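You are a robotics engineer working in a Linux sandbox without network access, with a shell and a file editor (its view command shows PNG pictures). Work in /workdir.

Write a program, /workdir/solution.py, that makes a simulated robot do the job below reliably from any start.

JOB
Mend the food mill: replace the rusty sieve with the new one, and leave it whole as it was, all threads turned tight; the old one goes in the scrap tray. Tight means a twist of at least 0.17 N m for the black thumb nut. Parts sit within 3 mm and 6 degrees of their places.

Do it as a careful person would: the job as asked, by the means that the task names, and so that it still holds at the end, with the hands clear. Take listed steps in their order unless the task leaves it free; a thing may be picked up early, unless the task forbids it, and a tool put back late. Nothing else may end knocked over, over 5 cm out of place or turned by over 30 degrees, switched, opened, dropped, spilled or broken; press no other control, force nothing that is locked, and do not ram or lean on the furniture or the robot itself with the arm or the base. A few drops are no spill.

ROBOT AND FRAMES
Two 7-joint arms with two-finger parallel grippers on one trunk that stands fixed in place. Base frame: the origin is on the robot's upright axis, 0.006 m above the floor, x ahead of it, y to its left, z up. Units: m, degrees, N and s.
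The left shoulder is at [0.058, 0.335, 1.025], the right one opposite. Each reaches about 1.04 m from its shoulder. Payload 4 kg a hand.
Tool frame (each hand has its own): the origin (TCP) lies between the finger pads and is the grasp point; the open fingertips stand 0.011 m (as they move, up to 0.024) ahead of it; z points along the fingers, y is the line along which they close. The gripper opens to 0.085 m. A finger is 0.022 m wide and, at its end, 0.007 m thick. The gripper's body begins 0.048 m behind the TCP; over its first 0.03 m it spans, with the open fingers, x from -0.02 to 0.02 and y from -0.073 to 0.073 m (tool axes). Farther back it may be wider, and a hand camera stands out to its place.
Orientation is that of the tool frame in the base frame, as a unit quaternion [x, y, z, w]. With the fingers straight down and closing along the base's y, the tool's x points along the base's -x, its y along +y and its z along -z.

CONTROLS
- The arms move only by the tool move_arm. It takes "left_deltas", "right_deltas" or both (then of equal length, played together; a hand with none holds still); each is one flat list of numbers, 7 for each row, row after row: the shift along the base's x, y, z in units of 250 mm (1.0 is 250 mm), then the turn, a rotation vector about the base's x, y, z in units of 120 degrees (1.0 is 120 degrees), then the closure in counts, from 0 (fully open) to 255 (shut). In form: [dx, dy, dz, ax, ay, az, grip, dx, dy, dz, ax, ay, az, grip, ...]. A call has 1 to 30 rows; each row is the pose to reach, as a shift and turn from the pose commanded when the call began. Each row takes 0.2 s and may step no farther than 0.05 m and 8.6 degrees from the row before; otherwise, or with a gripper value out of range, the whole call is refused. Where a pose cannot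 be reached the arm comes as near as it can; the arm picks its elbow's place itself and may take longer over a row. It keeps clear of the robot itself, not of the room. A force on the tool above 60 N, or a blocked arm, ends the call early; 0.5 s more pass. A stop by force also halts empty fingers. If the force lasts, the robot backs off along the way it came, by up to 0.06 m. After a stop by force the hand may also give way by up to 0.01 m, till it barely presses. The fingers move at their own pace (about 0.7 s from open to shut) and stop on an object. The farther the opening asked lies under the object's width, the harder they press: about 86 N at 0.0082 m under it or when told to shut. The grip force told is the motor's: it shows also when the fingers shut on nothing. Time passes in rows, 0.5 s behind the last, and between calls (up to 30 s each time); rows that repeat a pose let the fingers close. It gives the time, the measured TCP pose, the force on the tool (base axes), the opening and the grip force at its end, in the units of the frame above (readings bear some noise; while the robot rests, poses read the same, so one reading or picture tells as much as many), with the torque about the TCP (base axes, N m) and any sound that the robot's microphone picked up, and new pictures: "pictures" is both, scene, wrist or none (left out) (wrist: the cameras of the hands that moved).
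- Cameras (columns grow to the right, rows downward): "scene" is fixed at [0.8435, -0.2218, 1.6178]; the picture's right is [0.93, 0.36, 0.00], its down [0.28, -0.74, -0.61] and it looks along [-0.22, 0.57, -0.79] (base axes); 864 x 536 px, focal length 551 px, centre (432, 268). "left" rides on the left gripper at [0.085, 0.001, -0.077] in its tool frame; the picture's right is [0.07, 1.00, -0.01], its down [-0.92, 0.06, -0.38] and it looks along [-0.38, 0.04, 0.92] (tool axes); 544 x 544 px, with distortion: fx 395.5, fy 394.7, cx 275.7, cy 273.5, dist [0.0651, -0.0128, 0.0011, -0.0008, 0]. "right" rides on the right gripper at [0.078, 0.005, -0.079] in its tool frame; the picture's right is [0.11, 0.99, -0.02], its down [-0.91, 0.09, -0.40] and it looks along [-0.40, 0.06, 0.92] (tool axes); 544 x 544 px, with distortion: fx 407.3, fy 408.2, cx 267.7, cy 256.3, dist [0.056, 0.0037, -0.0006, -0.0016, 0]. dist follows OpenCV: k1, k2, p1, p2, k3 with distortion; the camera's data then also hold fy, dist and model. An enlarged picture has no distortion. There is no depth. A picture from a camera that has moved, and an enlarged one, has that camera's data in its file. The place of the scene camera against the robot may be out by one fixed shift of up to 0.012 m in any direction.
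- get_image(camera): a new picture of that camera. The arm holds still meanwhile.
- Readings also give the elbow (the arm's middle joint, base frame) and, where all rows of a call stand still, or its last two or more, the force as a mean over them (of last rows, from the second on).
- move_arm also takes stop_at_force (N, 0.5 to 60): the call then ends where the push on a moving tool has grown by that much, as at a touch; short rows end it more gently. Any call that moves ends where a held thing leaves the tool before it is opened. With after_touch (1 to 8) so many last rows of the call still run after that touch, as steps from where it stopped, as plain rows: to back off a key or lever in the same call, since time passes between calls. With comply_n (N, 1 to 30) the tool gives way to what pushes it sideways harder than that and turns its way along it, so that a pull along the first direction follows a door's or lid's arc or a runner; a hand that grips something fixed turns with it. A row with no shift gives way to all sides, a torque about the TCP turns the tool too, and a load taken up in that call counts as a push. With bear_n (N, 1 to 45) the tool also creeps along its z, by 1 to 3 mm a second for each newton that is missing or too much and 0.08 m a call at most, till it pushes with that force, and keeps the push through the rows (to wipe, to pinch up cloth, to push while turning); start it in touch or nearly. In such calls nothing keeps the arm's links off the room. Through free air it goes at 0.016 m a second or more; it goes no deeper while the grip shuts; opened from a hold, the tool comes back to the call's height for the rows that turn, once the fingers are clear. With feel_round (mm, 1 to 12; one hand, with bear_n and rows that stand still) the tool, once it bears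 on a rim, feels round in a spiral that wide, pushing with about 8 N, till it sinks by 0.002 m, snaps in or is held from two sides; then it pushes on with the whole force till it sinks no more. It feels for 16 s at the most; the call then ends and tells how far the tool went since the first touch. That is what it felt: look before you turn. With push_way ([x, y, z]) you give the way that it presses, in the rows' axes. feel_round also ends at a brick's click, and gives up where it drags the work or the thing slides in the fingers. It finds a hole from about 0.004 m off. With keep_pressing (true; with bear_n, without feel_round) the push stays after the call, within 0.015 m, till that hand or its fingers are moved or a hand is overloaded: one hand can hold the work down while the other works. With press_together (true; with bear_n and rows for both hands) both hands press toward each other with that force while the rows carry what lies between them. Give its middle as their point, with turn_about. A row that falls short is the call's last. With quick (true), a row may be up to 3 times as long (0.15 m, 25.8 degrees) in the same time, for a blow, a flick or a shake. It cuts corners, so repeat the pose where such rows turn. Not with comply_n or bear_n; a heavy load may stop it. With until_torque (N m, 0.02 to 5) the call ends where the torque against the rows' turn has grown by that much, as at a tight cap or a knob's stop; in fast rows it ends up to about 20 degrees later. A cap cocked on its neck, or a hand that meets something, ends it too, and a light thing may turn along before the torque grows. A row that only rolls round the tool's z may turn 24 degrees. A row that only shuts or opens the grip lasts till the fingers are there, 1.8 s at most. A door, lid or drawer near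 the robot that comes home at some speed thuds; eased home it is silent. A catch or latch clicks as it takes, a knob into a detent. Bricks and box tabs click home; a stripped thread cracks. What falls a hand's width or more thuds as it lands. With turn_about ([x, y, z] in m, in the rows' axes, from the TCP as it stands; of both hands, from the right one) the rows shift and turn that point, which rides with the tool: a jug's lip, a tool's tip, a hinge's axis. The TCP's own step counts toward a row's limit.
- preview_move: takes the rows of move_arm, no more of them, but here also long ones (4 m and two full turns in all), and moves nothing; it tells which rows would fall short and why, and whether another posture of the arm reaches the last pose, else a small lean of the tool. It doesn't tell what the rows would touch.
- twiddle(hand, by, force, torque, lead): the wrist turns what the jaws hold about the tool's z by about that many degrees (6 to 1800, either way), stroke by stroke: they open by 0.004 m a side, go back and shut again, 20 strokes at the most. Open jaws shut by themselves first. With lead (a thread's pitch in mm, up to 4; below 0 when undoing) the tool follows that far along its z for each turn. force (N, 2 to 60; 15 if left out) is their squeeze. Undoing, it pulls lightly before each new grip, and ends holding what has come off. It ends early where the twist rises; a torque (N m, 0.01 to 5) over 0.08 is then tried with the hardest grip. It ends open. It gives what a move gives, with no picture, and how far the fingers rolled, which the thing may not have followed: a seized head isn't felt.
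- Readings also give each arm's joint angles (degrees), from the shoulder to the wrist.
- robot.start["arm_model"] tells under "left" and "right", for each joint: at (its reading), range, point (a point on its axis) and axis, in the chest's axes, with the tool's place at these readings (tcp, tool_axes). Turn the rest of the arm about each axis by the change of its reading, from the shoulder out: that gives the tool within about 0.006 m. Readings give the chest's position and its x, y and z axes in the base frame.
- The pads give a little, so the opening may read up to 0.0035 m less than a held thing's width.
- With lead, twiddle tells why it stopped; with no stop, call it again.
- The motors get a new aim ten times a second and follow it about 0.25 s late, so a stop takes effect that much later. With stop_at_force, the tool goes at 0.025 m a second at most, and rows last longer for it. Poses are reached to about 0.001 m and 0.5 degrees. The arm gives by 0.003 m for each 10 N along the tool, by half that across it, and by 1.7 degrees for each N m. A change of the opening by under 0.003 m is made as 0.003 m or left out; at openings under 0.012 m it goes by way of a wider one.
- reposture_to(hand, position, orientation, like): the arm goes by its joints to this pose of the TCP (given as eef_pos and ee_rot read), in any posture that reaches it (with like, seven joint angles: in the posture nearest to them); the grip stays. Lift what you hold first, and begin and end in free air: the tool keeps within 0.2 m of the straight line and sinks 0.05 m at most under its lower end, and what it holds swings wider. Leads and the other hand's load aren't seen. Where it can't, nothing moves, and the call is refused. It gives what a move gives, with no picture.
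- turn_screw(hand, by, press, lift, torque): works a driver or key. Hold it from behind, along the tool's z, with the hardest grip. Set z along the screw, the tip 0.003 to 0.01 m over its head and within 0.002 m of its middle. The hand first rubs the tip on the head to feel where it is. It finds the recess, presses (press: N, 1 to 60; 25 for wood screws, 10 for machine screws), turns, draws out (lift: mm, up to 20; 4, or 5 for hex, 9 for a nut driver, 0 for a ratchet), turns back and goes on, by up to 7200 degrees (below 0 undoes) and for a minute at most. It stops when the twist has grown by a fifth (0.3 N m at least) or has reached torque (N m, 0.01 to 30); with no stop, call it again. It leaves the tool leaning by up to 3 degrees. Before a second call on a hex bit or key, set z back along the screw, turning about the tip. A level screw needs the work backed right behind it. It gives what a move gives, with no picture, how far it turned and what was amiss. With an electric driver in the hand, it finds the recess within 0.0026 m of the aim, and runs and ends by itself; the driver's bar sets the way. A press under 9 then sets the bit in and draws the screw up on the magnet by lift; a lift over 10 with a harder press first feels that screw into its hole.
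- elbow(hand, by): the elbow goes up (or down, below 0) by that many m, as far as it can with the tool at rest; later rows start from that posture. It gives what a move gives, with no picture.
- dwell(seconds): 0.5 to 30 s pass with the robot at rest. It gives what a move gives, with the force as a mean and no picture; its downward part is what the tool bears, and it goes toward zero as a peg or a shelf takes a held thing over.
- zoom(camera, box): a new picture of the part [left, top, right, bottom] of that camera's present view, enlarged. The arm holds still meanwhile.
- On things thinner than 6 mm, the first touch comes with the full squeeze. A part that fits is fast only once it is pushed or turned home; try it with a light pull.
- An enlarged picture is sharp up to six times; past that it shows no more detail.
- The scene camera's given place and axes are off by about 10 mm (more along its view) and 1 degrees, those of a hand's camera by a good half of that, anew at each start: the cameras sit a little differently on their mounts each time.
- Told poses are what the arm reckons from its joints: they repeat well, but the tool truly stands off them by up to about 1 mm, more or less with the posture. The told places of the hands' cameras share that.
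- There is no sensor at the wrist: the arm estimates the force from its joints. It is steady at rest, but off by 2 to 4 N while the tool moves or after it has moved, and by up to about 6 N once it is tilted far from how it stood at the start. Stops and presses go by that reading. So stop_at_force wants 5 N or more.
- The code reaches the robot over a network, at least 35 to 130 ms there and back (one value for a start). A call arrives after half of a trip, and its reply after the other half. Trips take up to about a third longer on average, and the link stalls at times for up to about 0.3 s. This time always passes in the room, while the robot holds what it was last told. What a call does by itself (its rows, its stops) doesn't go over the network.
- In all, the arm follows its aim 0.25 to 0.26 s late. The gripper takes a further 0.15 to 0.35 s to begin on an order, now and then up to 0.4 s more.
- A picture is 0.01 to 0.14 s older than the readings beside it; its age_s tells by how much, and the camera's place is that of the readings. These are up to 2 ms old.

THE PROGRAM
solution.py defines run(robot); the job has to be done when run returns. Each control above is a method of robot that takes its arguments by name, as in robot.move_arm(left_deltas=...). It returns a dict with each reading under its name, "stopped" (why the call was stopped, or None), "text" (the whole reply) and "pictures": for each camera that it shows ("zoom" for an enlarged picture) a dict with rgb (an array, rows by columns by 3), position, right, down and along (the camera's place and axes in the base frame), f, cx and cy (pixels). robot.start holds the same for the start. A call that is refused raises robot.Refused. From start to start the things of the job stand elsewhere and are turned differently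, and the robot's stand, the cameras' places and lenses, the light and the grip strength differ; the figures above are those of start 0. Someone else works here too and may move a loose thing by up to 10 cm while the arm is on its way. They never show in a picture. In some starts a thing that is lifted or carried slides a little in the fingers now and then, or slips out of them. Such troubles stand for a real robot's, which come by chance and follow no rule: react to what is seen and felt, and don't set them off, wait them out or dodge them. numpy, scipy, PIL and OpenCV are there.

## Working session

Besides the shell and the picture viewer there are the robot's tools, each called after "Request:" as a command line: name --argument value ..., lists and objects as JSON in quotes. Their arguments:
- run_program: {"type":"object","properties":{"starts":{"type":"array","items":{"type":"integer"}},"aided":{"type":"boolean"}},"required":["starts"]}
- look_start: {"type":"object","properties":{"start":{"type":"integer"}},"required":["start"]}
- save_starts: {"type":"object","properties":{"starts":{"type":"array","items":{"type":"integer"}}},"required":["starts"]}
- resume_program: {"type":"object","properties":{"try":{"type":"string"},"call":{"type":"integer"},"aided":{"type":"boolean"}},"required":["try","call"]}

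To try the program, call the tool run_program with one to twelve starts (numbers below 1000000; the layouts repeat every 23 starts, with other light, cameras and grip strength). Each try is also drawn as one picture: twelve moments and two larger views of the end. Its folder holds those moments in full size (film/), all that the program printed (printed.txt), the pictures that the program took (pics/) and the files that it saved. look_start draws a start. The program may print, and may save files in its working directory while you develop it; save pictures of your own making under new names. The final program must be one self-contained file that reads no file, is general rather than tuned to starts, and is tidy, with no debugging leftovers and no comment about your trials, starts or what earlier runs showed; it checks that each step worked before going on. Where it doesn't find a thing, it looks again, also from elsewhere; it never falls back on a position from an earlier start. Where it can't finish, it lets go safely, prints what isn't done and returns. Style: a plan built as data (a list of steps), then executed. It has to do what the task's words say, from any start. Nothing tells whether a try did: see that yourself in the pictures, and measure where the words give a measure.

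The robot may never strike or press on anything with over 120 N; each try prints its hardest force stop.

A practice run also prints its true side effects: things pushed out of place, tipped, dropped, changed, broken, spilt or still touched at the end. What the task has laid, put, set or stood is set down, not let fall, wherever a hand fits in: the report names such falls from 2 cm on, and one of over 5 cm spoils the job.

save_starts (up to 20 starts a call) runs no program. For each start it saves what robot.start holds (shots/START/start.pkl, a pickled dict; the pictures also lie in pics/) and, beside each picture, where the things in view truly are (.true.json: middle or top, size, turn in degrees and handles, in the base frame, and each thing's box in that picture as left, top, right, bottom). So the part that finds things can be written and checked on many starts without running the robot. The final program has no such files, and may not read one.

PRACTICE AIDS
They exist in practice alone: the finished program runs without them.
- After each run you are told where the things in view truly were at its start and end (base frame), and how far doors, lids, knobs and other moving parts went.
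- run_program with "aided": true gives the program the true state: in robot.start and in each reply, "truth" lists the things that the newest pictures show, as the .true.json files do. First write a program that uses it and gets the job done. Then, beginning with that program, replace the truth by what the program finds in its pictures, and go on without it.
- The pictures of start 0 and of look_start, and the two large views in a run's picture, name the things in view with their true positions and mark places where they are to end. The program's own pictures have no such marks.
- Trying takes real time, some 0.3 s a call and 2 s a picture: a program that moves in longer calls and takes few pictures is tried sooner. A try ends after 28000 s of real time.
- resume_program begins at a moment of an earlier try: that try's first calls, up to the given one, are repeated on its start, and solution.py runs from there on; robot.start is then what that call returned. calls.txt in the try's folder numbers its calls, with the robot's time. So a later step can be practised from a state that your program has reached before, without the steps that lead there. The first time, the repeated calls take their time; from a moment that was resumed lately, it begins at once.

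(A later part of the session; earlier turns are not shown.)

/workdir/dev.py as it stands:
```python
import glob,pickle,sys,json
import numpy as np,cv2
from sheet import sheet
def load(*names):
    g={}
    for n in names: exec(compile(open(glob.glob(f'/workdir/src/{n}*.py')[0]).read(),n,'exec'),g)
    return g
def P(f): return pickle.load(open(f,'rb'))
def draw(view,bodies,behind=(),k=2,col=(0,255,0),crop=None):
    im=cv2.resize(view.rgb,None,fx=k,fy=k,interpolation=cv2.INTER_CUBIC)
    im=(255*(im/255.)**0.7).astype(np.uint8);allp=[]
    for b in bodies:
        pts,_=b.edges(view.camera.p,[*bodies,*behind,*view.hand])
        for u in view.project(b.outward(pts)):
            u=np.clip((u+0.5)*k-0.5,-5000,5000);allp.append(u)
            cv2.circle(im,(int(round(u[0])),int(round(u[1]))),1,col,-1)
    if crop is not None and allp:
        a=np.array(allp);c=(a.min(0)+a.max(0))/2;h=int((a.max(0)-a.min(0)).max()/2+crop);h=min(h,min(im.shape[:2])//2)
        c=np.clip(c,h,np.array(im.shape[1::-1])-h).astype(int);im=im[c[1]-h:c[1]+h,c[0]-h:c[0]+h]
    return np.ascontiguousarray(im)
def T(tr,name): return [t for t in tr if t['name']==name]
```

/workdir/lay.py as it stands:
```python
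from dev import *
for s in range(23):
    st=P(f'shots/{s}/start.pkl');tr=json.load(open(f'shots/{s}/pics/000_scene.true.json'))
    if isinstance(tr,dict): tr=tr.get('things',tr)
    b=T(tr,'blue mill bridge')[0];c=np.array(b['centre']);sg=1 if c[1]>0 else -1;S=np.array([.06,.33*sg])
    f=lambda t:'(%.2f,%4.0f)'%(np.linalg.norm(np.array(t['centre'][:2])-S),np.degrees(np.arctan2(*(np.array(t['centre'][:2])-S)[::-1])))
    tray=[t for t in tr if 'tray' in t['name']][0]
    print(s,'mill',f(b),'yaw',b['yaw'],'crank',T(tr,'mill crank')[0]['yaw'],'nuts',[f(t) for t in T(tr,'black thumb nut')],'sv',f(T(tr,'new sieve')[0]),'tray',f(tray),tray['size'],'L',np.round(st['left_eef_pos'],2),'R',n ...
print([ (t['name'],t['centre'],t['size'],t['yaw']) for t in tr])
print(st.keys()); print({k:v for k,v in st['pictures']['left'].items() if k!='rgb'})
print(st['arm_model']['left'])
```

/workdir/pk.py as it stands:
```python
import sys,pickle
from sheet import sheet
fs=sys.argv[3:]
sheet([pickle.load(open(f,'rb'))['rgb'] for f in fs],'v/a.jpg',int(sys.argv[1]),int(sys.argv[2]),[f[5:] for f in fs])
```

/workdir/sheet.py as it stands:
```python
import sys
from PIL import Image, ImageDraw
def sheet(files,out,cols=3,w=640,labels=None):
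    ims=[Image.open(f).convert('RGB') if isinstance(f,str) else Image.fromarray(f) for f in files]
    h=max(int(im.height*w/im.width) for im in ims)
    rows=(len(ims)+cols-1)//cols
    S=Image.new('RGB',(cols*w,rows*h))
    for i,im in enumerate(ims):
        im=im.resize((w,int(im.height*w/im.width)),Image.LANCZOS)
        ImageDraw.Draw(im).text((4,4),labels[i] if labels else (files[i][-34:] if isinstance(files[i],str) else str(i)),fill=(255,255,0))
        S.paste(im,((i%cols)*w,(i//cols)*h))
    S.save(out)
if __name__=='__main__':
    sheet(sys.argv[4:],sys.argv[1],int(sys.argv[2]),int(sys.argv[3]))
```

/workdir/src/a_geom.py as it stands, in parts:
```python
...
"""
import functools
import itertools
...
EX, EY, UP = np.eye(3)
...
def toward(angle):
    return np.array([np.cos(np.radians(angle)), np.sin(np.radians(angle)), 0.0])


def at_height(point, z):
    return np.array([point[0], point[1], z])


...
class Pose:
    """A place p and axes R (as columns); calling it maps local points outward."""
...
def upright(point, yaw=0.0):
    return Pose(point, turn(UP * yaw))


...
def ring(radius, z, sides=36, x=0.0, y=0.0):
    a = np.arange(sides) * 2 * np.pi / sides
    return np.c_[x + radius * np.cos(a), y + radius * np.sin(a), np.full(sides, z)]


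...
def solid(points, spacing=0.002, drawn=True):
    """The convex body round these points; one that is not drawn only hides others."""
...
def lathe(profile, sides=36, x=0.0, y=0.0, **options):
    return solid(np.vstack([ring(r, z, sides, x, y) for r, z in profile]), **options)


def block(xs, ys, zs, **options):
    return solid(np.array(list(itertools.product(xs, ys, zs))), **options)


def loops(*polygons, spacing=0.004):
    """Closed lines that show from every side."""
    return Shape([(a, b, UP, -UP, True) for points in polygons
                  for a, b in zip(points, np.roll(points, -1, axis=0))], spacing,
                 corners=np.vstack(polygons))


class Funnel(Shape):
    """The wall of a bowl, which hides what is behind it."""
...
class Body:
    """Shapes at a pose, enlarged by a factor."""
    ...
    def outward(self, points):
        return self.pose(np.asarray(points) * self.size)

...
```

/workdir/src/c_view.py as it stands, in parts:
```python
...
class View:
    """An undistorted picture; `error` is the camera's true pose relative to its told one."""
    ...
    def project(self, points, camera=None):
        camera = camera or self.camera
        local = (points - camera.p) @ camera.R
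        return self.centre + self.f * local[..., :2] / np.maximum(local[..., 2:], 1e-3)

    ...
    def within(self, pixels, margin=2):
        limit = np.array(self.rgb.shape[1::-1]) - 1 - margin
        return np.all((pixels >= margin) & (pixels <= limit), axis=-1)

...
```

```bash
cd /workdir && cat shots/1/pics/000_scene.true.json | tr -d ' \n' | head -c 3000
```

```text
{"time_s":0.0,"things":[{"name":"foodmillbowl","centre":[0.547,0.594,0.761],"size":[0.289,0.228,0.096],"yaw":-48.0,"tilt":0,"foot_top_z":[0.713,0.809],"box":[403,162,519,278]},{"name":"newsieve","centre":[0.675,0.381,0.725],"size":[0.1,0.1,0.023],"yaw":-42.0,"tilt":0,"foot_top_z":[0.713,0.736],"box":[442,304,497,347]},{"name":"millpaddle","centre":[0.583,0.553,0.775],"size":[0.09,0.09,0.079],"yaw":-48.0,"tilt":0,"foot_top_z":[0.735,0.815],"box":[438,226,484,253]},{"name":"bluemillbridge","centre":[0.583,0.553,0.795],"size":[0.021,0.228,0.01],"yaw":-48.0,"tilt":0,"foot_top_z":[0.79,0.8],"box":[403,207,519,238]},{"name":"blackthumbnut","centre":[0.508,0.486,0.811],"size":[0.025,0.025,0.019],"yaw":-171.0,"tilt":0,"foot_top_z":[0.801,0.82],"box":[405,218,418,233]},{"name":"blackthumbnut","centre":[0.658,0.62,0.81],"size":[0.025,0.025,0.019],"yaw":-76.0,"tilt":0,"foot_top_z":[0.801,0.82],"box":[504,198,518,213]},{"name":"millcrank","centre":[0.603,0.532,0.821],"size":[0.08,0.023,0.04],"yaw":-48.0,"tilt":0,"foot_top_z":[0.801,0.842],"box":[456,207,478,242]},{"name":"rustysieve","centre":[0.583,0.553,0.744],"size":[0.1,0.1,0.023],"yaw":-48.0,"tilt":0,"foot_top_z":[0.733,0.756],"box":[436,227,486,253]},{"name":"scrap","top":[0.834,0.31,0.717],"size":[0.134,0.134],"yaw":-55.0},{"name":"tableclothclip","centre":[0.68,-0.032,0.735],"size":[0.03,0.042,0.04],"yaw":50.0,"tilt":0,"foot_top_z":[0.715,0.755],"box":[347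,494,377,528]}]}
```

```bash
cd /workdir && sed -i "s/tray=\[t for t in tr if 'tray' in t\['name'\]\]\[0\]/tray=T(tr,'scrap')[0];tray['centre']=tray['top']/" lay.py && sed -i "s/t\['centre'\],t\['size'\],t\['yaw'\]) for t in tr/t.get('centre'),t['size'],t['yaw']) for t in tr/" lay.py && python3 lay.py
```

```text
0 mill (0.60,  22) yaw -56.0 crank -56.0 nuts ['(0.51,  20)', '(0.70,  24)'] sv (0.66,   4) tray (0.82, -11) [0.147, 0.147] L [0.37 0.56 1.  ] R [0.37 0.07 1.05]
1 mill (0.57,  23) yaw -48.0 crank -48.0 nuts ['(0.47,  19)', '(0.66,  26)'] sv (0.62,   5) tray (0.77,  -1) [0.134, 0.134] L [0.44 0.48 1.04] R [0.37 0.06 1.04]
2 mill (0.61,   3) yaw -92.0 crank -92.0 nuts ['(0.51,   4)', '(0.71,   2)'] sv (0.81,  -7) tray (0.87, -16) [0.147, 0.147] L [0.42 0.49 1.08] R [ 0.5  -0.34  0.98]
3 mill (0.56,  29) yaw -51.0 crank -51.0 nuts ['(0.47,  27)', '(0.66,  30)'] sv (0.66,   8) tray (0.76,  -1) [0.144, 0.144] L [0.37 0.57 1.09] R [0.37 0.06 1.08]
4 mill (0.64,  11) yaw -38.0 crank -38.0 nuts ['(0.56,   4)', '(0.71,  16)'] sv (0.77,  -2) tray (0.91, -18) [0.14, 0.14] L [0.47 0.57 1.09] R [ 0.5  -0.34  0.98]
5 mill (0.60,  27) yaw -60.0 crank -60.0 nuts ['(0.50,  27)', '(0.70,  28)'] sv (0.80,   8) tray (0.85,  -3) [0.135, 0.135] L [0.41 0.63 1.02] R [0.37 0.03 1.02]
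6 mill (0.61,  25) yaw -63.0 crank -63.0 nuts ['(0.51,  25)', '(0.71,  25)'] sv (0.73,   2) tray (0.84, -11) [0.143, 0.143] L [0.43 0.53 1.07] R [ 0.5  -0.34  0.98]
7 mill (0.59,  30) yaw 8.0 crank 8.0 nuts ['(0.56,  21)', '(0.64,  38)'] sv (0.70,   6) tray (0.77,  -8) [0.145, 0.145] L [0.48 0.58 1.  ] R [0.37 0.05 1.08]
8 mill (0.61,  17) yaw -37.0 crank -37.0 nuts ['(0.53,  10)', '(0.70,  22)'] sv (0.73,   3) tray (0.92, -15) [0.147, 0.147] L [0.42 0.47 1.09] R [ 0.5  -0.34  0.98]
9 mill (0.65,  22) yaw -33.0 crank -33.0 nuts ['(0.57,  16)', '(0.73,  26)'] sv (0.66,   1) tray (0.87, -15) [0.133, 0.133] L [0.33 0.5  1.05] R [0.37 0.07 1.08]
10 mill (0.53,  26) yaw -45.0 crank -45.0 nuts ['(0.44,  22)', '(0.63,  29)'] sv (0.70,  17) tray (0.76,   5) [0.141, 0.141] L [0.46 0.48 1.09] R [0.38 0.02 1.04]
11 mill (0.64,  25) yaw -28.0 crank -28.0 nuts ['(0.57,  18)', '(0.73,  29)'] sv (0.64,   2) tray (0.79,  -7) [0.15, 0.15] L [0.37 0.54 1.05] R [0.38 0.01 1.06]
12 mill (0.53,  28) yaw -19.0 crank -19.0 nuts ['(0.46,  20)', '(0.61,  35)'] sv (0.64,   7) tray (0.76,  -0) [0.137, 0.137] L [0.44 0.54 1.1 ] R [0.37 0.06 1.  ]
13 mill (0.53,  25) yaw -29.0 crank -29.0 nuts ['(0.45,  17)', '(0.61,  30)'] sv (0.77,   9) tray (0.69,  -5) [0.15, 0.15] L [0.36 0.52 1.05] R [0.38 0.   1.08]
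14 mill (0.56,  27) yaw -22.0 crank -22.0 nuts ['(0.49,  19)', '(0.64,  33)'] sv (0.60,   7) tray (0.76,   2) [0.156, 0.156] L [0.44 0.49 1.05] R [0.38 0.03 1.05]
15 mill (0.53,  15) yaw -69.0 crank -69.0 nuts ['(0.43,  14)', '(0.63,  16)'] sv (0.67,   0) tray (0.77,  -9) [0.146, 0.146] L [0.32 0.48 1.11] R [0.38 0.03 1.01]
16 mill (0.64,  20) yaw -67.0 crank -67.0 nuts ['(0.54,  20)', '(0.74,  21)'] sv (0.71,   3) tray (0.91, -12) [0.139, 0.139] L [0.52 0.55 1.04] R [ 0.5  -0.34  1.04]
17 mill (0.62, -10) yaw -126.0 crank -126.0 nuts ['(0.53,  -5)', '(0.71, -14)'] sv (0.54, -56) tray (0.47, -31) [0.149, 0.149] L [ 0.37 -0.03  1.03] R [ 0.37 -0.51  1.09]
18 mill (0.59,  -4) yaw -93.0 crank -93.0 nuts ['(0.49,  -5)', '(0.69,  -4)'] sv (0.53, -31) tray (0.57, -49) [0.14, 0.14] L [ 0.38 -0.02  1.04] R [ 0.46 -0.59  1.01]
19 mill (0.62,  30) yaw -14.0 crank -14.0 nuts ['(0.56,  23)', '(0.70,  36)'] sv (0.63,   0) tray (0.80, -11) [0.154, 0.154] L [0.47 0.59 1.07] R [0.37 0.07 1.07]
20 mill (0.57,  25) yaw -21.0 crank -21.0 nuts ['(0.50,  17)', '(0.64,  31)'] sv (0.67,   9) tray (0.77,  -5) [0.141, 0.141] L [0.47 0.59 1.01] R [0.38 0.01 1.05]
21 mill (0.56,  12) yaw -87.0 crank -87.0 nuts ['(0.46,  14)', '(0.66,  11)'] sv (0.68, -10) tray (0.82, -17) [0.136, 0.136] L [0.48 0.58 1.06] R [0.38 0.   1.03]
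22 mill (0.56,  28) yaw -56.0 crank -56.0 nuts ['(0.45,  27)', '(0.66,  29)'] sv (0.55,   7) tray (0.75,   3) [0.154, 0.154] L [0.49 0.57 1.02] R [0.37 0.05 1.08]
[('food mill bowl', [0.519, 0.638, 0.763], [0.3, 0.237, 0.1], -56.0), ('new sieve', [0.608, 0.393, 0.725], [0.104, 0.104, 0.024], -70.0), ('mill paddle', [0.551, 0.59, 0.777], [0.094, 0.094, 0.082], -56.0), ('blue mill bridge', [0.551, 0.591, 0.797], [0.022, 0.237, 0.01], -56.0), ('black thumb nut', [0.465, 0.532, 0.812], [0.026, 0.026, 0.02], -56.0), ('black thumb nut', [0.638, 0.649, 0.814], [0.026, 0.026, 0.02], 46.0), ('mill crank', [0.568, 0.566, 0.825], [0.083, 0.024, 0.042], -56.0), ('rusty sieve', [0.551, 0.591, 0.745], [0.104, 0.104, 0.024], -56.0), ('scrap', [0.807, 0.363, 0.717], [0.154, 0.154], -29.0), ('tablecloth clip', [0.645, -0.016, 0.735], [0.03, 0.042, 0.04], 51.0)]
dict_keys(['stopped', 'text', 'clock', 'left_eef_pos', 'left_ee_rot', 'left_ft_force', 'left_torque', 'left_width', 'left_grip_force', 'left_joint angles', 'left_elbow', 'right_eef_pos', 'right_ee_rot', 'right_ft_force', 'right_torque', 'right_width', 'right_grip_force', 'right_joint angles', 'right_elbow', 'chest position', 'chest axes', 'pictures', 'arm_model'])
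{'position': array([0.4166, 0.5658, 1.0885]), 'right': array([-0.0079,  0.9989,  0.0461]), 'down': array([ 0.9163, -0.0112,  0.4003]), 'along': array([ 0.4004,  0.0453, -0.9152]), 'f': 378.6, 'cx': 268.3, 'cy': 284.4, 'fy': 377.7, 'dist': array([ 0.1   , -0.0168, -0.0003, -0.0014,  0.    ]), 'model': 'radial', 'age_s': 0.046}
{'at': [-6.52, 29.08, 37.51, 78.4, -17.5, 78.35, -135.99], 'range': [[-175.0, 175.0], [-126.0, 126.0], [-175.0, 175.0], [2.0, 145.0], [-175.0, 175.0], [-117.0, 117.0], [-175.0, 175.0]], 'point': [[0.06, 0.33, -0.1284], [0.0594, 0.3353, 0.0], [0.1603, 0.3533, 0.1839], [0.2658, 0.3603, 0.3658], [0.4165, 0.4975, 0.3218], [0.4912, 0.5695, 0.3004], [0.4911, 0.5696, 0.133]], 'axis': [[0.0, 0.0, -1.0], [-0.1136, 0.9935, 0.0], [0.483, 0.0552, 0.8739], [-0.6188, 0.7277, 0.296], [0.704, 0.6809, -0.202], [-0.6949, 0.7191, 0.0016], [-0.0011, 0.0011, -1.0]], 'slides': [False, False, False, False, False, False, False], 'tcp': [0.491, 0.5698, -0.0091], 'tool_axes': [[-1.0, -0.0003, 0.0011], [-0.0003, 1.0, 0.0011], [-0.0011, 0.0011, -1.0]]}
```

```bash
cd /workdir && ls runs && cut -c1-170 runs/012_start22/printed.txt | head -120
```

```text
003_start22
004_start22
005_start22
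006_start22
007_start22
008_start22
009_start22
010_start22
011_start22
012_start22
013_start22
014_start22
015_start16
015_start17
015_start22
015_start8
391.3 [0.4649 0.5289 0.8305] [-0.5, -1.0, 1.3] 0.0 -> [0.4648 0.5289 0.83  ] [-0.4, 0.7, -0.3] -0.02
399.5 [0.4648 0.529  0.8304] [-0.5, 0.8, -0.7] -0.07 -> [0.4654 0.528  0.8296] [4.5, 1.4, 1.1] -0.03
407.7 [0.4648 0.5284 0.8291] [-0.3, 2.2, 1.2] -0.05 -> [0.4652 0.5283 0.8288] [1.9, -1.9, 0.7] -0.04
416.0 [0.4647 0.529  0.8286] [1.2, 1.8, 2.4] 0.06 -> [0.4651 0.5283 0.8285] [1.3, -0.8, 0.2] 0.06
425.1 [0.4644 0.5281 0.8285] [-2.5, 0.6, 0.7] -0.11 -> [0.4641 0.5287 0.828 ] [-2.4, 0.2, 0.8] -0.01
433.7 [0.4641 0.5287 0.8276] [0.2, -0.1, 1.9] -0.02 -> [0.4645 0.5285 0.8273] [1.2, -1.1, 1.4] -0.06
442.6 [0.4646 0.5282 0.8276] [-1.4, -0.5, 0.7] 0.01 -> [0.4643 0.5289 0.8274] [-2.2, 1.7, 1.1] 0.05
    nut [0.465, 0.528, 0.813] 45.0 bowl -56.0 0
-104.5 0.06 0.0259 [] | -98.8 0.11 0.0259 [] | -92.6 0.04 0.0259 [] | -86.4 0.04 0.0259 [] | -80.7 0.09 0.0259 [] | -74.5 0.11 0.0259 [] | -68.8 0.11 0.0259 [] | -62.4 0.
  File "<frozen runpy>", line 203, in _run_module_as_main
  File "<frozen runpy>", line 88, in _run_code
  File "solution.py", line 64, in run
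    if abs(a.g('torque')[2])>0.25: tr(robot);n+=1
                                   ~~^^^^^^^
  File "solution.py", line 48, in tr
    r=robot.get_image(camera='scene');n=T(r,'black thumb nut')[0];b=T(r,'food mill bowl')[0]
                                        ~~~~~~~~~~~~~~~~~~~~~~^^^
IndexError: list index out of range
```

```bash
cd /workdir && cut -c1-190 runs/011_start22/printed.txt | head -70; cut -c1-200 runs/013_start22/printed.txt | head -30; ls runs/00[689]_start22/*.pkl runs/010_start22/*.pkl runs/011_start22/*.pkl
```

```text
over 296.7 [0.4658, 0.5303, 0.8465] F [0.3, -0.1, 0.5] Tz 0.01 w 0.0255 46.2 j7 -87.9  []
   T black thumb nut [0.465, 0.531, 0.829] 164.0 0 [0.819, 0.839] {}
   T black thumb nut [0.39, 0.71, 0.723] -99.0 0 [0.713, 0.733] {}
on 298.1 [0.4662, 0.53, 0.8375] F [-0.8, -0.9, -0.5] Tz 0.01 w 0.0255 46.4 j7 -87.6 stopped in row 1 (left hand): the force on the tool changed  []
   T black thumb nut [0.466, 0.53, 0.821] 164.0 0 [0.811, 0.831] {}
   T black thumb nut [0.39, 0.71, 0.723] -99.0 0 [0.713, 0.733] {}
turn 300.6 [0.4654, 0.5305, 0.8399] F [-4.6, 0.2, -0.2] Tz -0.04 w 0.0255 46.0 j7 -15.9  []
   T black thumb nut [0.467, 0.53, 0.823] 20.0 1 [0.813, 0.833] {}
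   T black thumb nut [0.39, 0.71, 0.723] -99.0 0 [0.713, 0.733] {}
shut 308.4 [0.4665, 0.5309, 0.8398] F [-0.8, 0.6, 10.0] Tz 0.02 w 0.028 61.1 j7 -81.5  []
turn 312.8 [0.4685, 0.5288, 0.8397] F [0.7, -2.2, 10.2] Tz 0.13 w 0.0262 42.7 j7 -10.2  []
shut 319.4 [0.4665, 0.5313, 0.8336] F [1.4, -0.2, 0.5] Tz 0.01 w 0.029 76.0 j7 -75.3  []
turn 323.1 [0.4663, 0.5274, 0.8343] F [-1.7, -5.8, 1.8] Tz 0.12 w 0.029 75.1 j7 -2.2  []
shut 329.6 [0.4655, 0.5282, 0.8338] F [-0.3, -2.4, 0.3] Tz -0.03 w 0.0255 45.9 j7 -87.1  []
turn 334.0 [0.4638, 0.5295, 0.8332] F [-3.9, -2.3, 3.5] Tz -0.03 w 0.0255 45.8 j7 -17.3  []
   T black thumb nut [0.465, 0.529, 0.817] 147.0 0 [0.807, 0.827] {}
   T black thumb nut [0.39, 0.71, 0.723] -99.0 0 [0.713, 0.733] {}
shut 340.1 [0.4653, 0.5285, 0.8318] F [-0.7, -1.6, 1.6] Tz -0.04 w 0.0259 46.1 j7 -80.3  []
turn 343.4 [0.4643, 0.5293, 0.8309] F [-3.9, -0.9, 4.1] Tz 0.03 w 0.0259 45.6 j7 -10.5  []
shut 349.1 [0.4652, 0.5289, 0.8328] F [-2.4, -2.7, 3.3] Tz 0.01 w 0.0252 44.8 j7 -75.6  []
turn 353.4 [0.4645, 0.5294, 0.8321] F [-2.5, -3.1, 2.5] Tz -0.06 w 0.0252 45.2 j7 19.9  []
shut 359.4 [0.4647, 0.5292, 0.832] F [-1.3, -2.1, 2.2] Tz 0.06 w 0.0259 45.3 j7 -73.6  []
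turn 362.6 [0.4649, 0.53, 0.8314] F [0.3, -3.2, 2.2] Tz -0.15 w 0.0255 46.0 j7 -0.7  []
   T black thumb nut [0.465, 0.529, 0.817] 76.0 0 [0.807, 0.827] {}
   T black thumb nut [0.39, 0.71, 0.723] -99.0 0 [0.713, 0.733] {}
shut 368.6 [0.4655, 0.5288, 0.8308] F [-0.1, -0.1, 1.4] Tz -0.12 w 0.0255 46.6 j7 -84.3  []
turn 371.8 [0.4645, 0.5286, 0.8303] F [1.0, 1.0, 1.6] Tz 0.13 w 0.0255 46.3 j7 -46.0 stopped in row 7 (left hand): the torque grew by the amount  []
   T black thumb nut [0.465, 0.529, 0.816] -3.0 0 [0.806, 0.826] {}
   T black thumb nut [0.39, 0.71, 0.723] -99.0 0 [0.713, 0.733] {}
 | clock: 371.8 ; eef_pos: [0.4645, 0.5286, 0.8303] ; ee_rot: [0.815, 0.579, -0.001, -0.001] ; ft_force: [1.0, 1.0, 1.6] ; torque: [-0.33, 0.13, 0.13] ; width: 0.0255 ; grip_force: 46.3 ; st
more 373.1 [0.4645, 0.5286, 0.8303] F [2.2, 1.1, 0.3] Tz 0.12 w 0.0255 46.0 j7 -44.4  []
-68.81025485556177
   T food mill bowl [0.519, 0.635, 0.763] -56.0 0 [0.713, 0.812] {}
   T black thumb nut [0.465, 0.529, 0.816] -6.0 0 [0.806, 0.826] {}
   T black thumb nut [0.39, 0.71, 0.723] -99.0 0 [0.713, 0.733] {}
more 374.4 [0.4644, 0.5285, 0.8302] F [1.8, 2.3, 0.2] Tz 0.1 w 0.0255 46.2 j7 -42.7  []
-66.48966415414169
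more 375.8 [0.4644, 0.5285, 0.8302] F [2.2, 0.8, -0.4] Tz 0.12 w 0.0255 46.1 j7 -41.4  []
-64.67828815849492
more 377.0 [0.4644, 0.5286, 0.8302] F [0.9, 1.2, 0.7] Tz 0.11 w 0.0255 45.3 j7 -39.7  []
-62.575656749030536
   T food mill bowl [0.519, 0.635, 0.763] -56.0 0 [0.713, 0.812] {}
   T black thumb nut [0.465, 0.529, 0.816] -13.0 0 [0.806, 0.826] {}
   T black thumb nut [0.39, 0.71, 0.723] -99.0 0 [0.713, 0.733] {}
more 378.4 [0.4644, 0.5286, 0.8302] F [0.5, 1.4, 0.3] Tz 0.15 w 0.0255 45.5 j7 -38.0  []
-60.66904353583764
more 379.6 [0.4644, 0.5286, 0.8302] F [0.6, 1.1, 0.7] Tz 0.05 w 0.0255 46.2 j7 -36.5  []
-58.82119795339458
more 380.8 [0.4643, 0.5287, 0.8302] F [0.0, 1.1, 0.4] Tz 0.09 w 0.0255 45.9 j7 -34.6  []
-56.461612609998504
   T food mill bowl [0.519, 0.635, 0.763] -56.0 0 [0.713, 0.812] {}
   T black thumb nut [0.465, 0.529, 0.816] -20.0 0 [0.806, 0.826] {}
   T black thumb nut [0.39, 0.71, 0.723] -99.0 0 [0.713, 0.733] {}
more 382.1 [0.4643, 0.5287, 0.8302] F [1.3, 2.1, 0.4] Tz 0.09 w 0.0255 45.3 j7 -33.3  []
-54.76975398333103
more 383.4 [0.4643, 0.5287, 0.8302] F [1.2, 1.6, 1.5] Tz 0.06 w 0.0255 45.7 j7 -31.6  []
-52.56644399878547
more 384.6 [0.4643, 0.5287, 0.8302] F [1.0, 1.0, 1.2] Tz 0.08 w 0.0255 45.7 j7 -29.9  []
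-50.56668188381002
   T food mill bowl [0.519, 0.635, 0.763] -56.0 0 [0.713, 0.812] {}
   T black thumb nut [0.465, 0.529, 0.816] -26.0 0 [0.806, 0.826] {}
   T black thumb nut [0.39, 0.71, 0.723] -99.0 0 [0.713, 0.733] {}
dwell 165.5 0.15 0.0259  |dwell 165.7 0.16 0.0259  |dwell 165.6 0.11 0.0259  |open 165.7 0.09 0.0347  |     [('bowl', [0.519, 0.634, 0.763], -56.0, 0), (' nut', [0.465, 0.527, 0.812], 129.0, 0)]
back -86.5 0.05 0.0347  |shut -86.5 0.01 0.0259  | -78.8 0.23 0.0259  | -71.2 0.42 0.0259  |     [('bowl', [0.519, 0.634, 0.763], -56.0, 0), (' nut', [0.465, 0.527, 0.812], 115.0, 0)]
 -62.9 0.26 0.0259  | -55.1 0.4 0.0255  |     [('bowl', [0.519, 0.635, 0.763], -56.0, 0), (' nut', [0.465, 0.528, 0.812], 110.0, 0)]
 -47.5 0.6 0.0259  |     [('bowl', [0.519, 0.635, 0.763], -56.0, 0), (' nut', [0.465, 0.529, 0.812], 107.0, 0)]
 -39.4 0.58 0.0259  |     [('bowl', [0.519, 0.635, 0.763], -56.0, 0), (' nut', [0.465, 0.528, 0.812], 103.0, 0)]
 -31.0 0.39 0.0259  |     [('bowl', [0.52, 0.635, 0.763], -56.0, 0), (' nut', [0.465, 0.528, 0.813], 103.0, 0)]
dwell -30.8 0.34 0.0259  |dwell -30.6 0.18 0.0259  |open -30.1 0.05 0.0347  |     [('bowl', [0.519, 0.634, 0.763], -56.0, 0), (' nut', [0.465, 0.528, 0.812], 104.0, 0)]
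runs/006_start22/g2.pkl
runs/006_start22/g2_w.pkl
runs/006_start22/mill.pkl
runs/006_start22/stud0.pkl
runs/006_start22/stud0_w.pkl
runs/006_start22/stud1.pkl
runs/006_start22/stud1_w.pkl
runs/008_start22/m1.pkl
runs/008_start22/m2.pkl
runs/008_start22/m2_w.pkl
runs/008_start22/m3.pkl
runs/008_start22/m3_w.pkl
runs/008_start22/m4.pkl
runs/008_start22/m4_w.pkl
runs/008_start22/m5.pkl
runs/008_start22/m5_w.pkl
runs/009_start22/m2.pkl
runs/009_start22/m2_w.pkl
runs/009_start22/m3.pkl
runs/009_start22/m3_w.pkl
runs/009_start22/m4.pkl
runs/009_start22/m4_w.pkl
runs/009_start22/m5.pkl
runs/009_start22/m5_w.pkl
runs/010_start22/m3.pkl
runs/010_start22/m3_w.pkl
runs/010_start22/m4.pkl
runs/010_start22/m4_w.pkl
runs/010_start22/m5.pkl
runs/010_start22/m5_w.pklls: cannot access 'runs/011_start22/*.pkl': No such file or directory
```

```bash
cd /workdir && python3 pk.py 5 400 $(ls runs/00[689]_start22/*.pkl runs/010_start22/*.pkl runs/011_start22/*.pkl | grep -v _w.pkl | head -25)
```

```text
ls: cannot access 'runs/011_start22/*.pkl': No such file or directory
```

View /workdir/v/a.jpg

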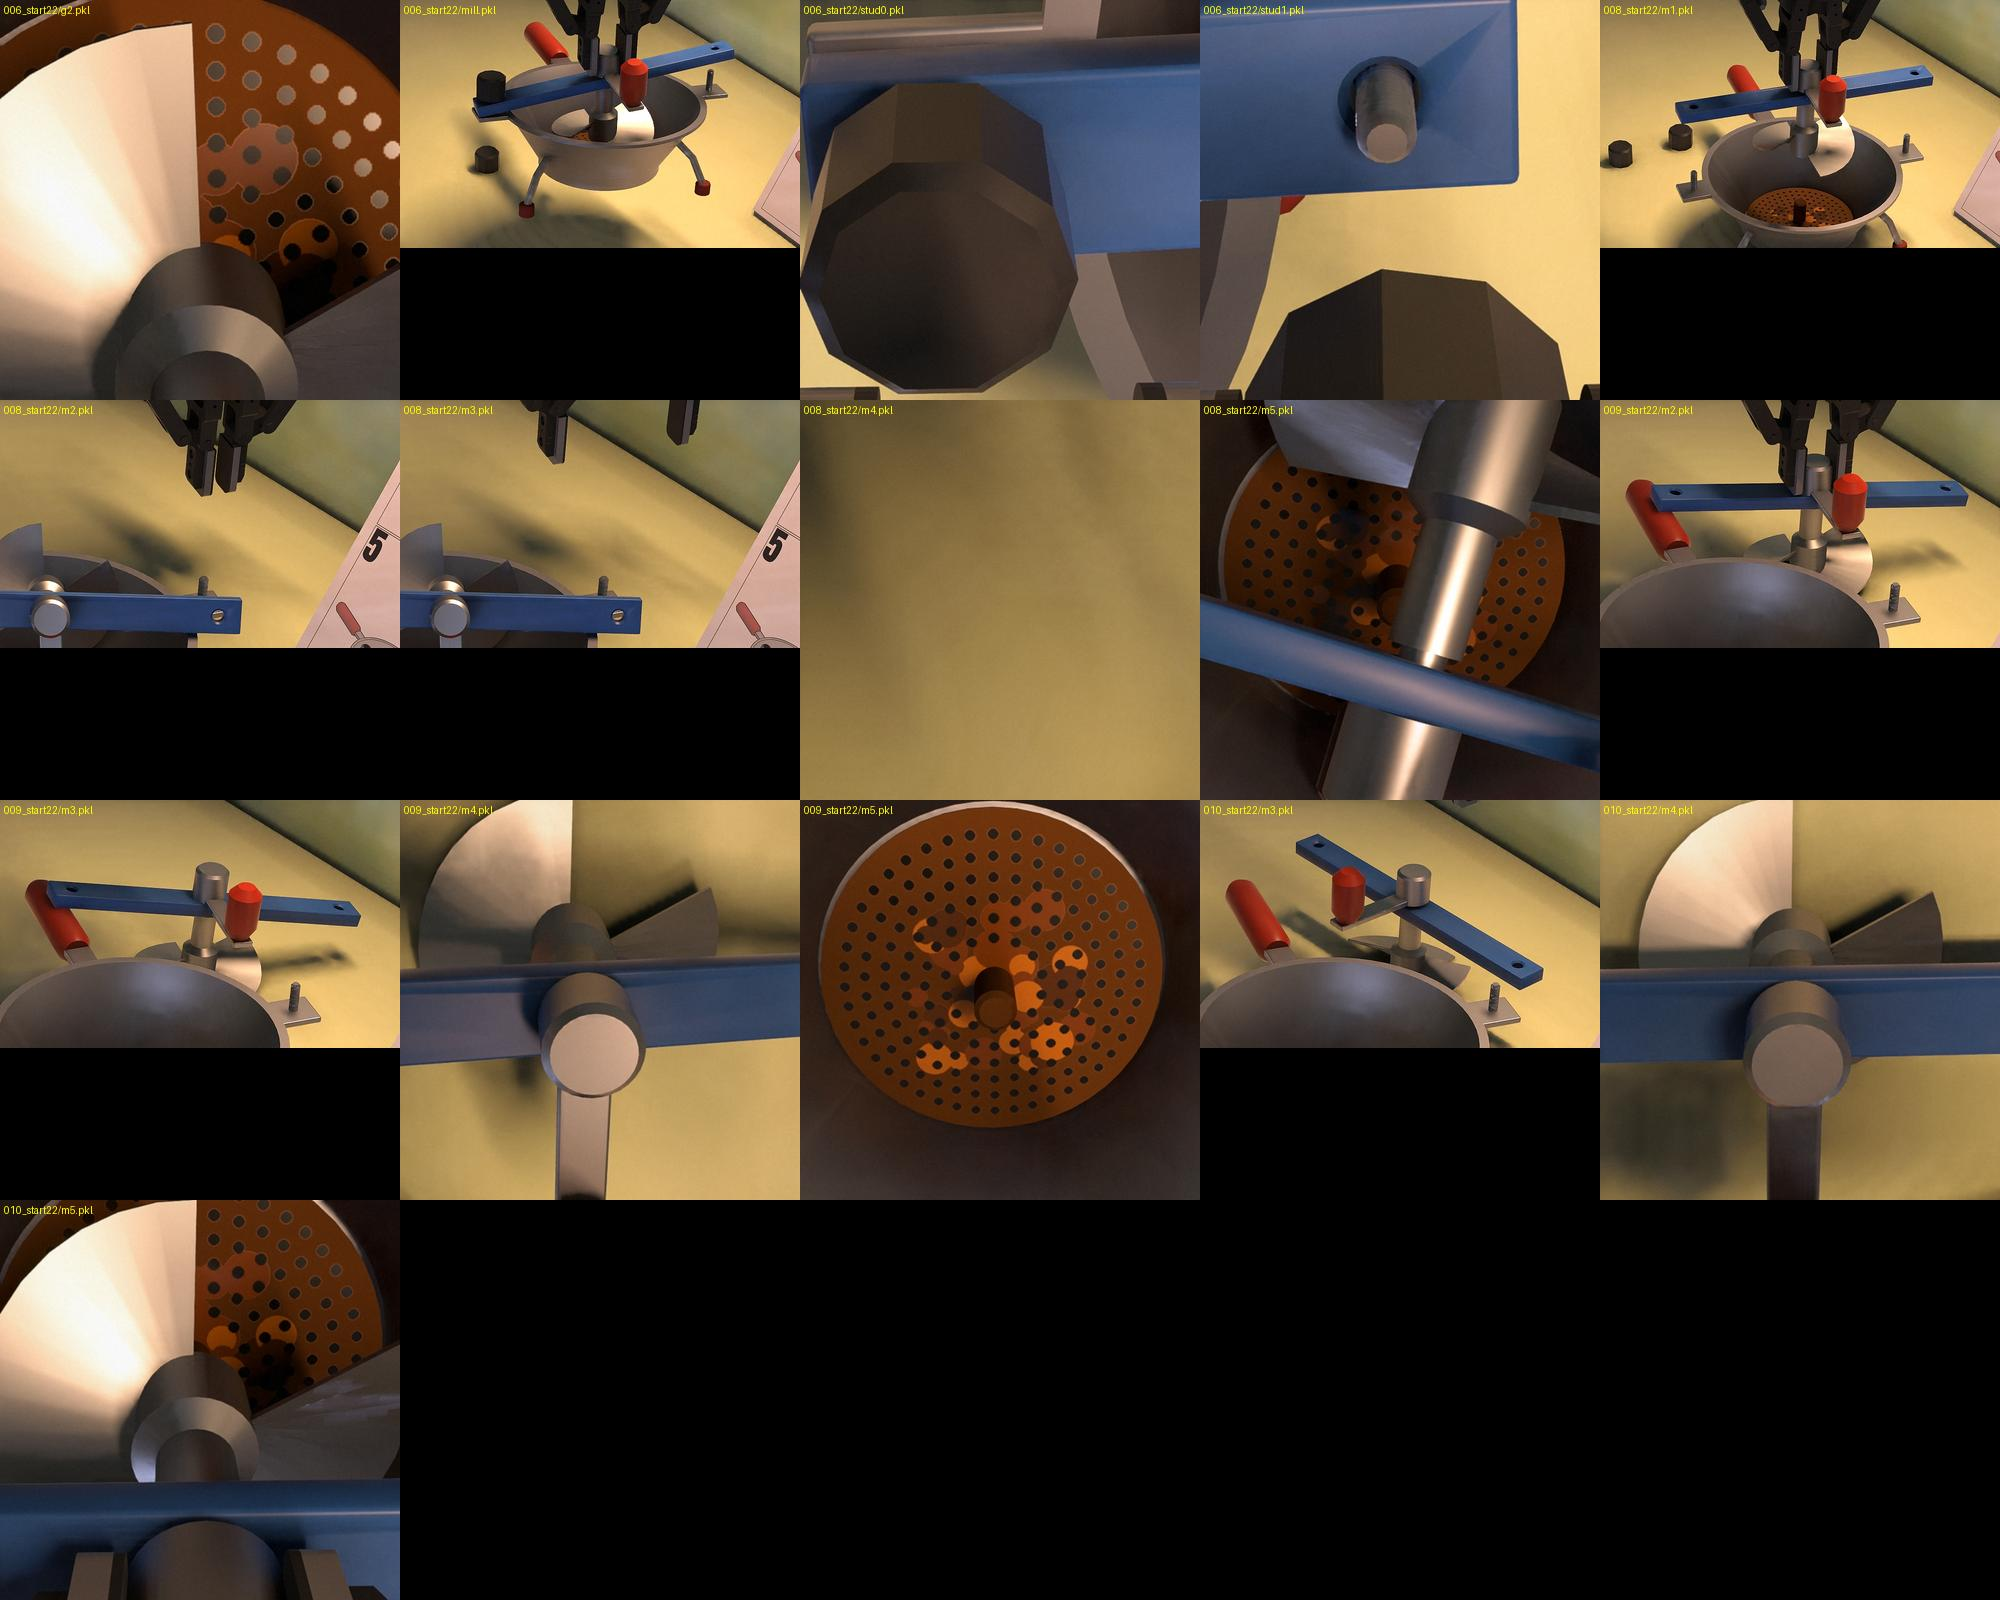

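```bash
cd /workdir && cat > src/b_models.py <<'E'
# ------------------------------------------------------------------------------------ models

def line(a, b, count=12):
    return np.linspace(a, b, count)


def rounded_square(half, radius, z):
    angles = [quarter + a for quarter in range(0, 360, 90) for a in (0, 30, 60, 90)]
    return np.array([toward(i // 4 * 90 + 45) * (half - radius) * 2 ** 0.5 + toward(a) * radius
                     + UP * z for i, a in enumerate(angles)])


@dataclasses.dataclass(eq=False)
class Kind:
    """What a sort of thing looks like and where it is held, at a size of one."""
    shapes: list
    period: float            # the turn after which it looks the same; 0 if it is round
    marks: dict              # colour: points that show it
    foot: float = 0.0        # height of its underside over its origin
    grip: float = 0.0        # height to which the fingertips come down
    width: float = 0.0       # between the pads


# The bowl, bridge and crank share an origin: on the table under the axis of the whole mill.
RIM, SIEVE_SEAT, NUT_SEAT, STUD_OUT, STUD_TOP = 0.08, 0.02, 0.0905, 0.105, 0.101
PITCH, THREAD = 0.00125, 0.006

BOWL = Kind(
    [loops(ring(0.088, RIM, 96), ring(0.094, RIM, 96)), Funnel((0.055, 0.02), (0.088, RIM)),
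     block((-0.21, -0.119), (-0.012, 0.012), (0.072, 0.098), drawn=False),
     block((-0.12, -0.096), (-0.01, 0.01), (0.074, 0.08), drawn=False),
     *(lathe([(0.003, RIM), (0.003, 0.1), (0.0022, STUD_TOP)], 20, y=side * STUD_OUT,
             spacing=0.001) for side in (1, -1)),
     *(lathe([(0.008, 0), (0.008, 0.04)], 8, *toward(a)[:2] * 0.1, drawn=False)
       for a in (60, 180, 300))],
    360, {"red": line((-0.2, 0, 0.087), (-0.128, 0, 0.083))})
BRIDGE = Kind(
    [block((-0.0108, 0.0108), (-0.1192, 0.1192), (RIM, 0.09), spacing=0.003)],
    180, {"blue": np.vstack([line((0, side * 0.03, 0.088), (0, side * 0.088, 0.088), 8)
                             for side in (1, -1)])}, foot=0.022)
CRANK = Kind(
    [lathe([(0.012, 0.092), (0.012, 0.112), (0.01, 0.114)]),
     lathe([(0.006, 0.095), (0.0115, 0.103), (0.0115, 0.1275), (0.006, 0.1336)], x=0.06),
     block((0, 0.066), (-0.0066, 0.0066), (0.092, 0.095)),
     lathe([(0.048, 0.023), (0.048, 0.045)], 16, drawn=False),
     lathe([(0.014, 0.023), (0.014, 0.055), (0.009, 0.079)], 12, drawn=False)],
    360, {"red": line((0.06, 0, 0.11), (0.06, 0, 0.13), 4)}, foot=0.022, grip=0.0955, width=0.024)
NUT = Kind(
    [lathe([(0.013, 0), (0.013, 0.018), (0.011, 0.02)], 10, spacing=0.0015)],
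    36, {"black": ring(0.008, 0.012, 8)}, grip=0.0035, width=0.0255)
SIEVE = Kind(
    [lathe([(0.0522, 0), (0.0522, 0.002)], 72, spacing=0.004),
     lathe([(0.006, 0.002), (0.006, 0.022), (0.0042, 0.0235)], 24)],
    0, {"dotted": np.vstack([ring(0.025, 0.002, 10), ring(0.04, 0.002, 16)])},
    grip=0.006, width=0.012)
RUSTY_SIEVE = dataclasses.replace(SIEVE, marks={"rust": SIEVE.marks["dotted"]})
TRAY = Kind(
    [loops(rounded_square(0.082, 0.012, 0.022))],
    90, {"green": np.vstack([ring(0.03, 0.004, 6), ring(0.06, 0.004, 12)])})
TRAY_FLOOR = 0.004


class Thing(Body):
    """A part of the job; its pose is None till it has been seen."""

    def __init__(self, name, kind, pose=None, size=1.0):
        super().__init__(kind.shapes, pose, size)
        self.name, self.kind = name, kind

    def at(self, pose, size=None):
        return Thing(self.name, self.kind, pose, size or self.size)

    @property
    def middle(self):
        return self.outward(UP * self.kind.grip)


def fingertip(opening):
    """How far the fingertips stand ahead of the TCP."""
    return np.interp(opening, (0, 0.025, 0.05, 0.07, 0.085), (0.0242, 0.0237, 0.021, 0.016, 0.011))


def fingers(tool, opening):
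    """Both fingers with their links, a little stouter than they are."""
    tip, shapes = fingertip(opening), []
    for side in (1, -1):
        for levels in ([(0.0125, 0.009, 0.001), (0.0125, 0.015, -0.011), (0.0125, 0.017, -0.04)],
                       [(0.015, 0.017, -0.038), (0.02, 0.035, -0.048), (0.02, 0.04, -0.075)]):
            shapes.append(solid(np.array([
                (x, side * (opening / 2 + y), tip + z) for half, thick, z in levels
                for x in (-half, half) for y in (-0.0005, thick)]), drawn=False))
    return Body(shapes, tool)


E
sed -i 's/^import functools/import dataclasses\nimport functools/' src/a_geom.py
cat > t3.py <<'E'
from dev import *
globals().update(load('a_','b_','c_'))
# colour statistics at the marks
rows={}
for s in range(23):
    st=P(f'shots/{s}/start.pkl');tr=json.load(open(f'shots/{s}/pics/000_scene.true.json'))['things']
cal=P('cal.pkl');ims=[]
for s in (22,8,16,17):
    d=f'runs/015_start{s}';tr=P(d+'/start.pkl')['truth'];b=T(tr,'blue mill bridge')[0];k=b['size'][1]/0.2385;table=T(tr,'new sieve')[0]['foot_top_z'][0]
    M=upright(at_height(b['centre'],table),b['yaw']);t=T(tr,'scrap')[0]
    th=[Thing('',K,M,k) for K in (BOWL,BRIDGE,CRANK)]+[Thing('',K,upright(at_height(n['centre'],n['foot_top_z'][0]),n['yaw']+18),k) for K,nm in((NUT,'black thumb nut'),(SIEVE,'new sieve'),(RUSTY_SIEVE,'rusty sieve')) for n in T(tr,nm)]+[Thing('',TRAY,upright(at_height(t['top'],table),t['yaw']),t['size'][0]/0.145)]
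    for n in('v0','v1','m3'):
        pic=P(f'{d}/{n}.pkl');v=View(pic,Pose(*cal[s]),fingers(Pose(*pic['tool'][:2]),pic['tool'][2]))
        ims.append(draw(v,th))
        for t in th:
            for c,p in t.kind.marks.items():
                u=v.project(t.outward(p));u=u[v.within(u)].round().astype(int)
                if len(u)>3: rows.setdefault(c,[]).append(np.median(v.rgb[u[:,1],u[:,0]],0).astype(int).tolist())
for c in rows: print(c,rows[c])
sheet(ims,'v/a.jpg',4,500)
E
python3 t3.py
```

```text
red [[172, 64, 44], [187, 46, 21], [193, 44, 21], [131, 26, 25], [190, 48, 42], [169, 39, 34], [137, 37, 34], [175, 42, 36], [163, 35, 31], [154, 47, 33], [189, 47, 35], [179, 48, 39]]
blue [[72, 81, 114], [78, 91, 126], [51, 73, 103], [56, 78, 110], [55, 76, 101], [61, 81, 105], [59, 84, 111], [58, 82, 105]]
black [[47, 37, 28], [142, 110, 85], [104, 80, 63], [35, 27, 25], [105, 80, 70], [39, 30, 28], [95, 71, 62], [39, 32, 26], [148, 122, 97], [123, 102, 83], [40, 34, 27], [143, 124, 100], [100, 86, 70]]
dotted [[76, 66, 63], [98, 86, 78], [83, 73, 70], [128, 106, 100], [176, 150, 140], [128, 106, 98], [108, 96, 80], [146, 130, 110], [74, 70, 62]]
rust [[91, 78, 79], [90, 71, 62], [108, 81, 102], [77, 64, 66], [76, 63, 68], [85, 76, 72], [86, 71, 69], [89, 82, 80], [86, 77, 74]]
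green [[43, 62, 41], [30, 49, 30], [36, 60, 33], [46, 80, 41], [50, 83, 43]]
```

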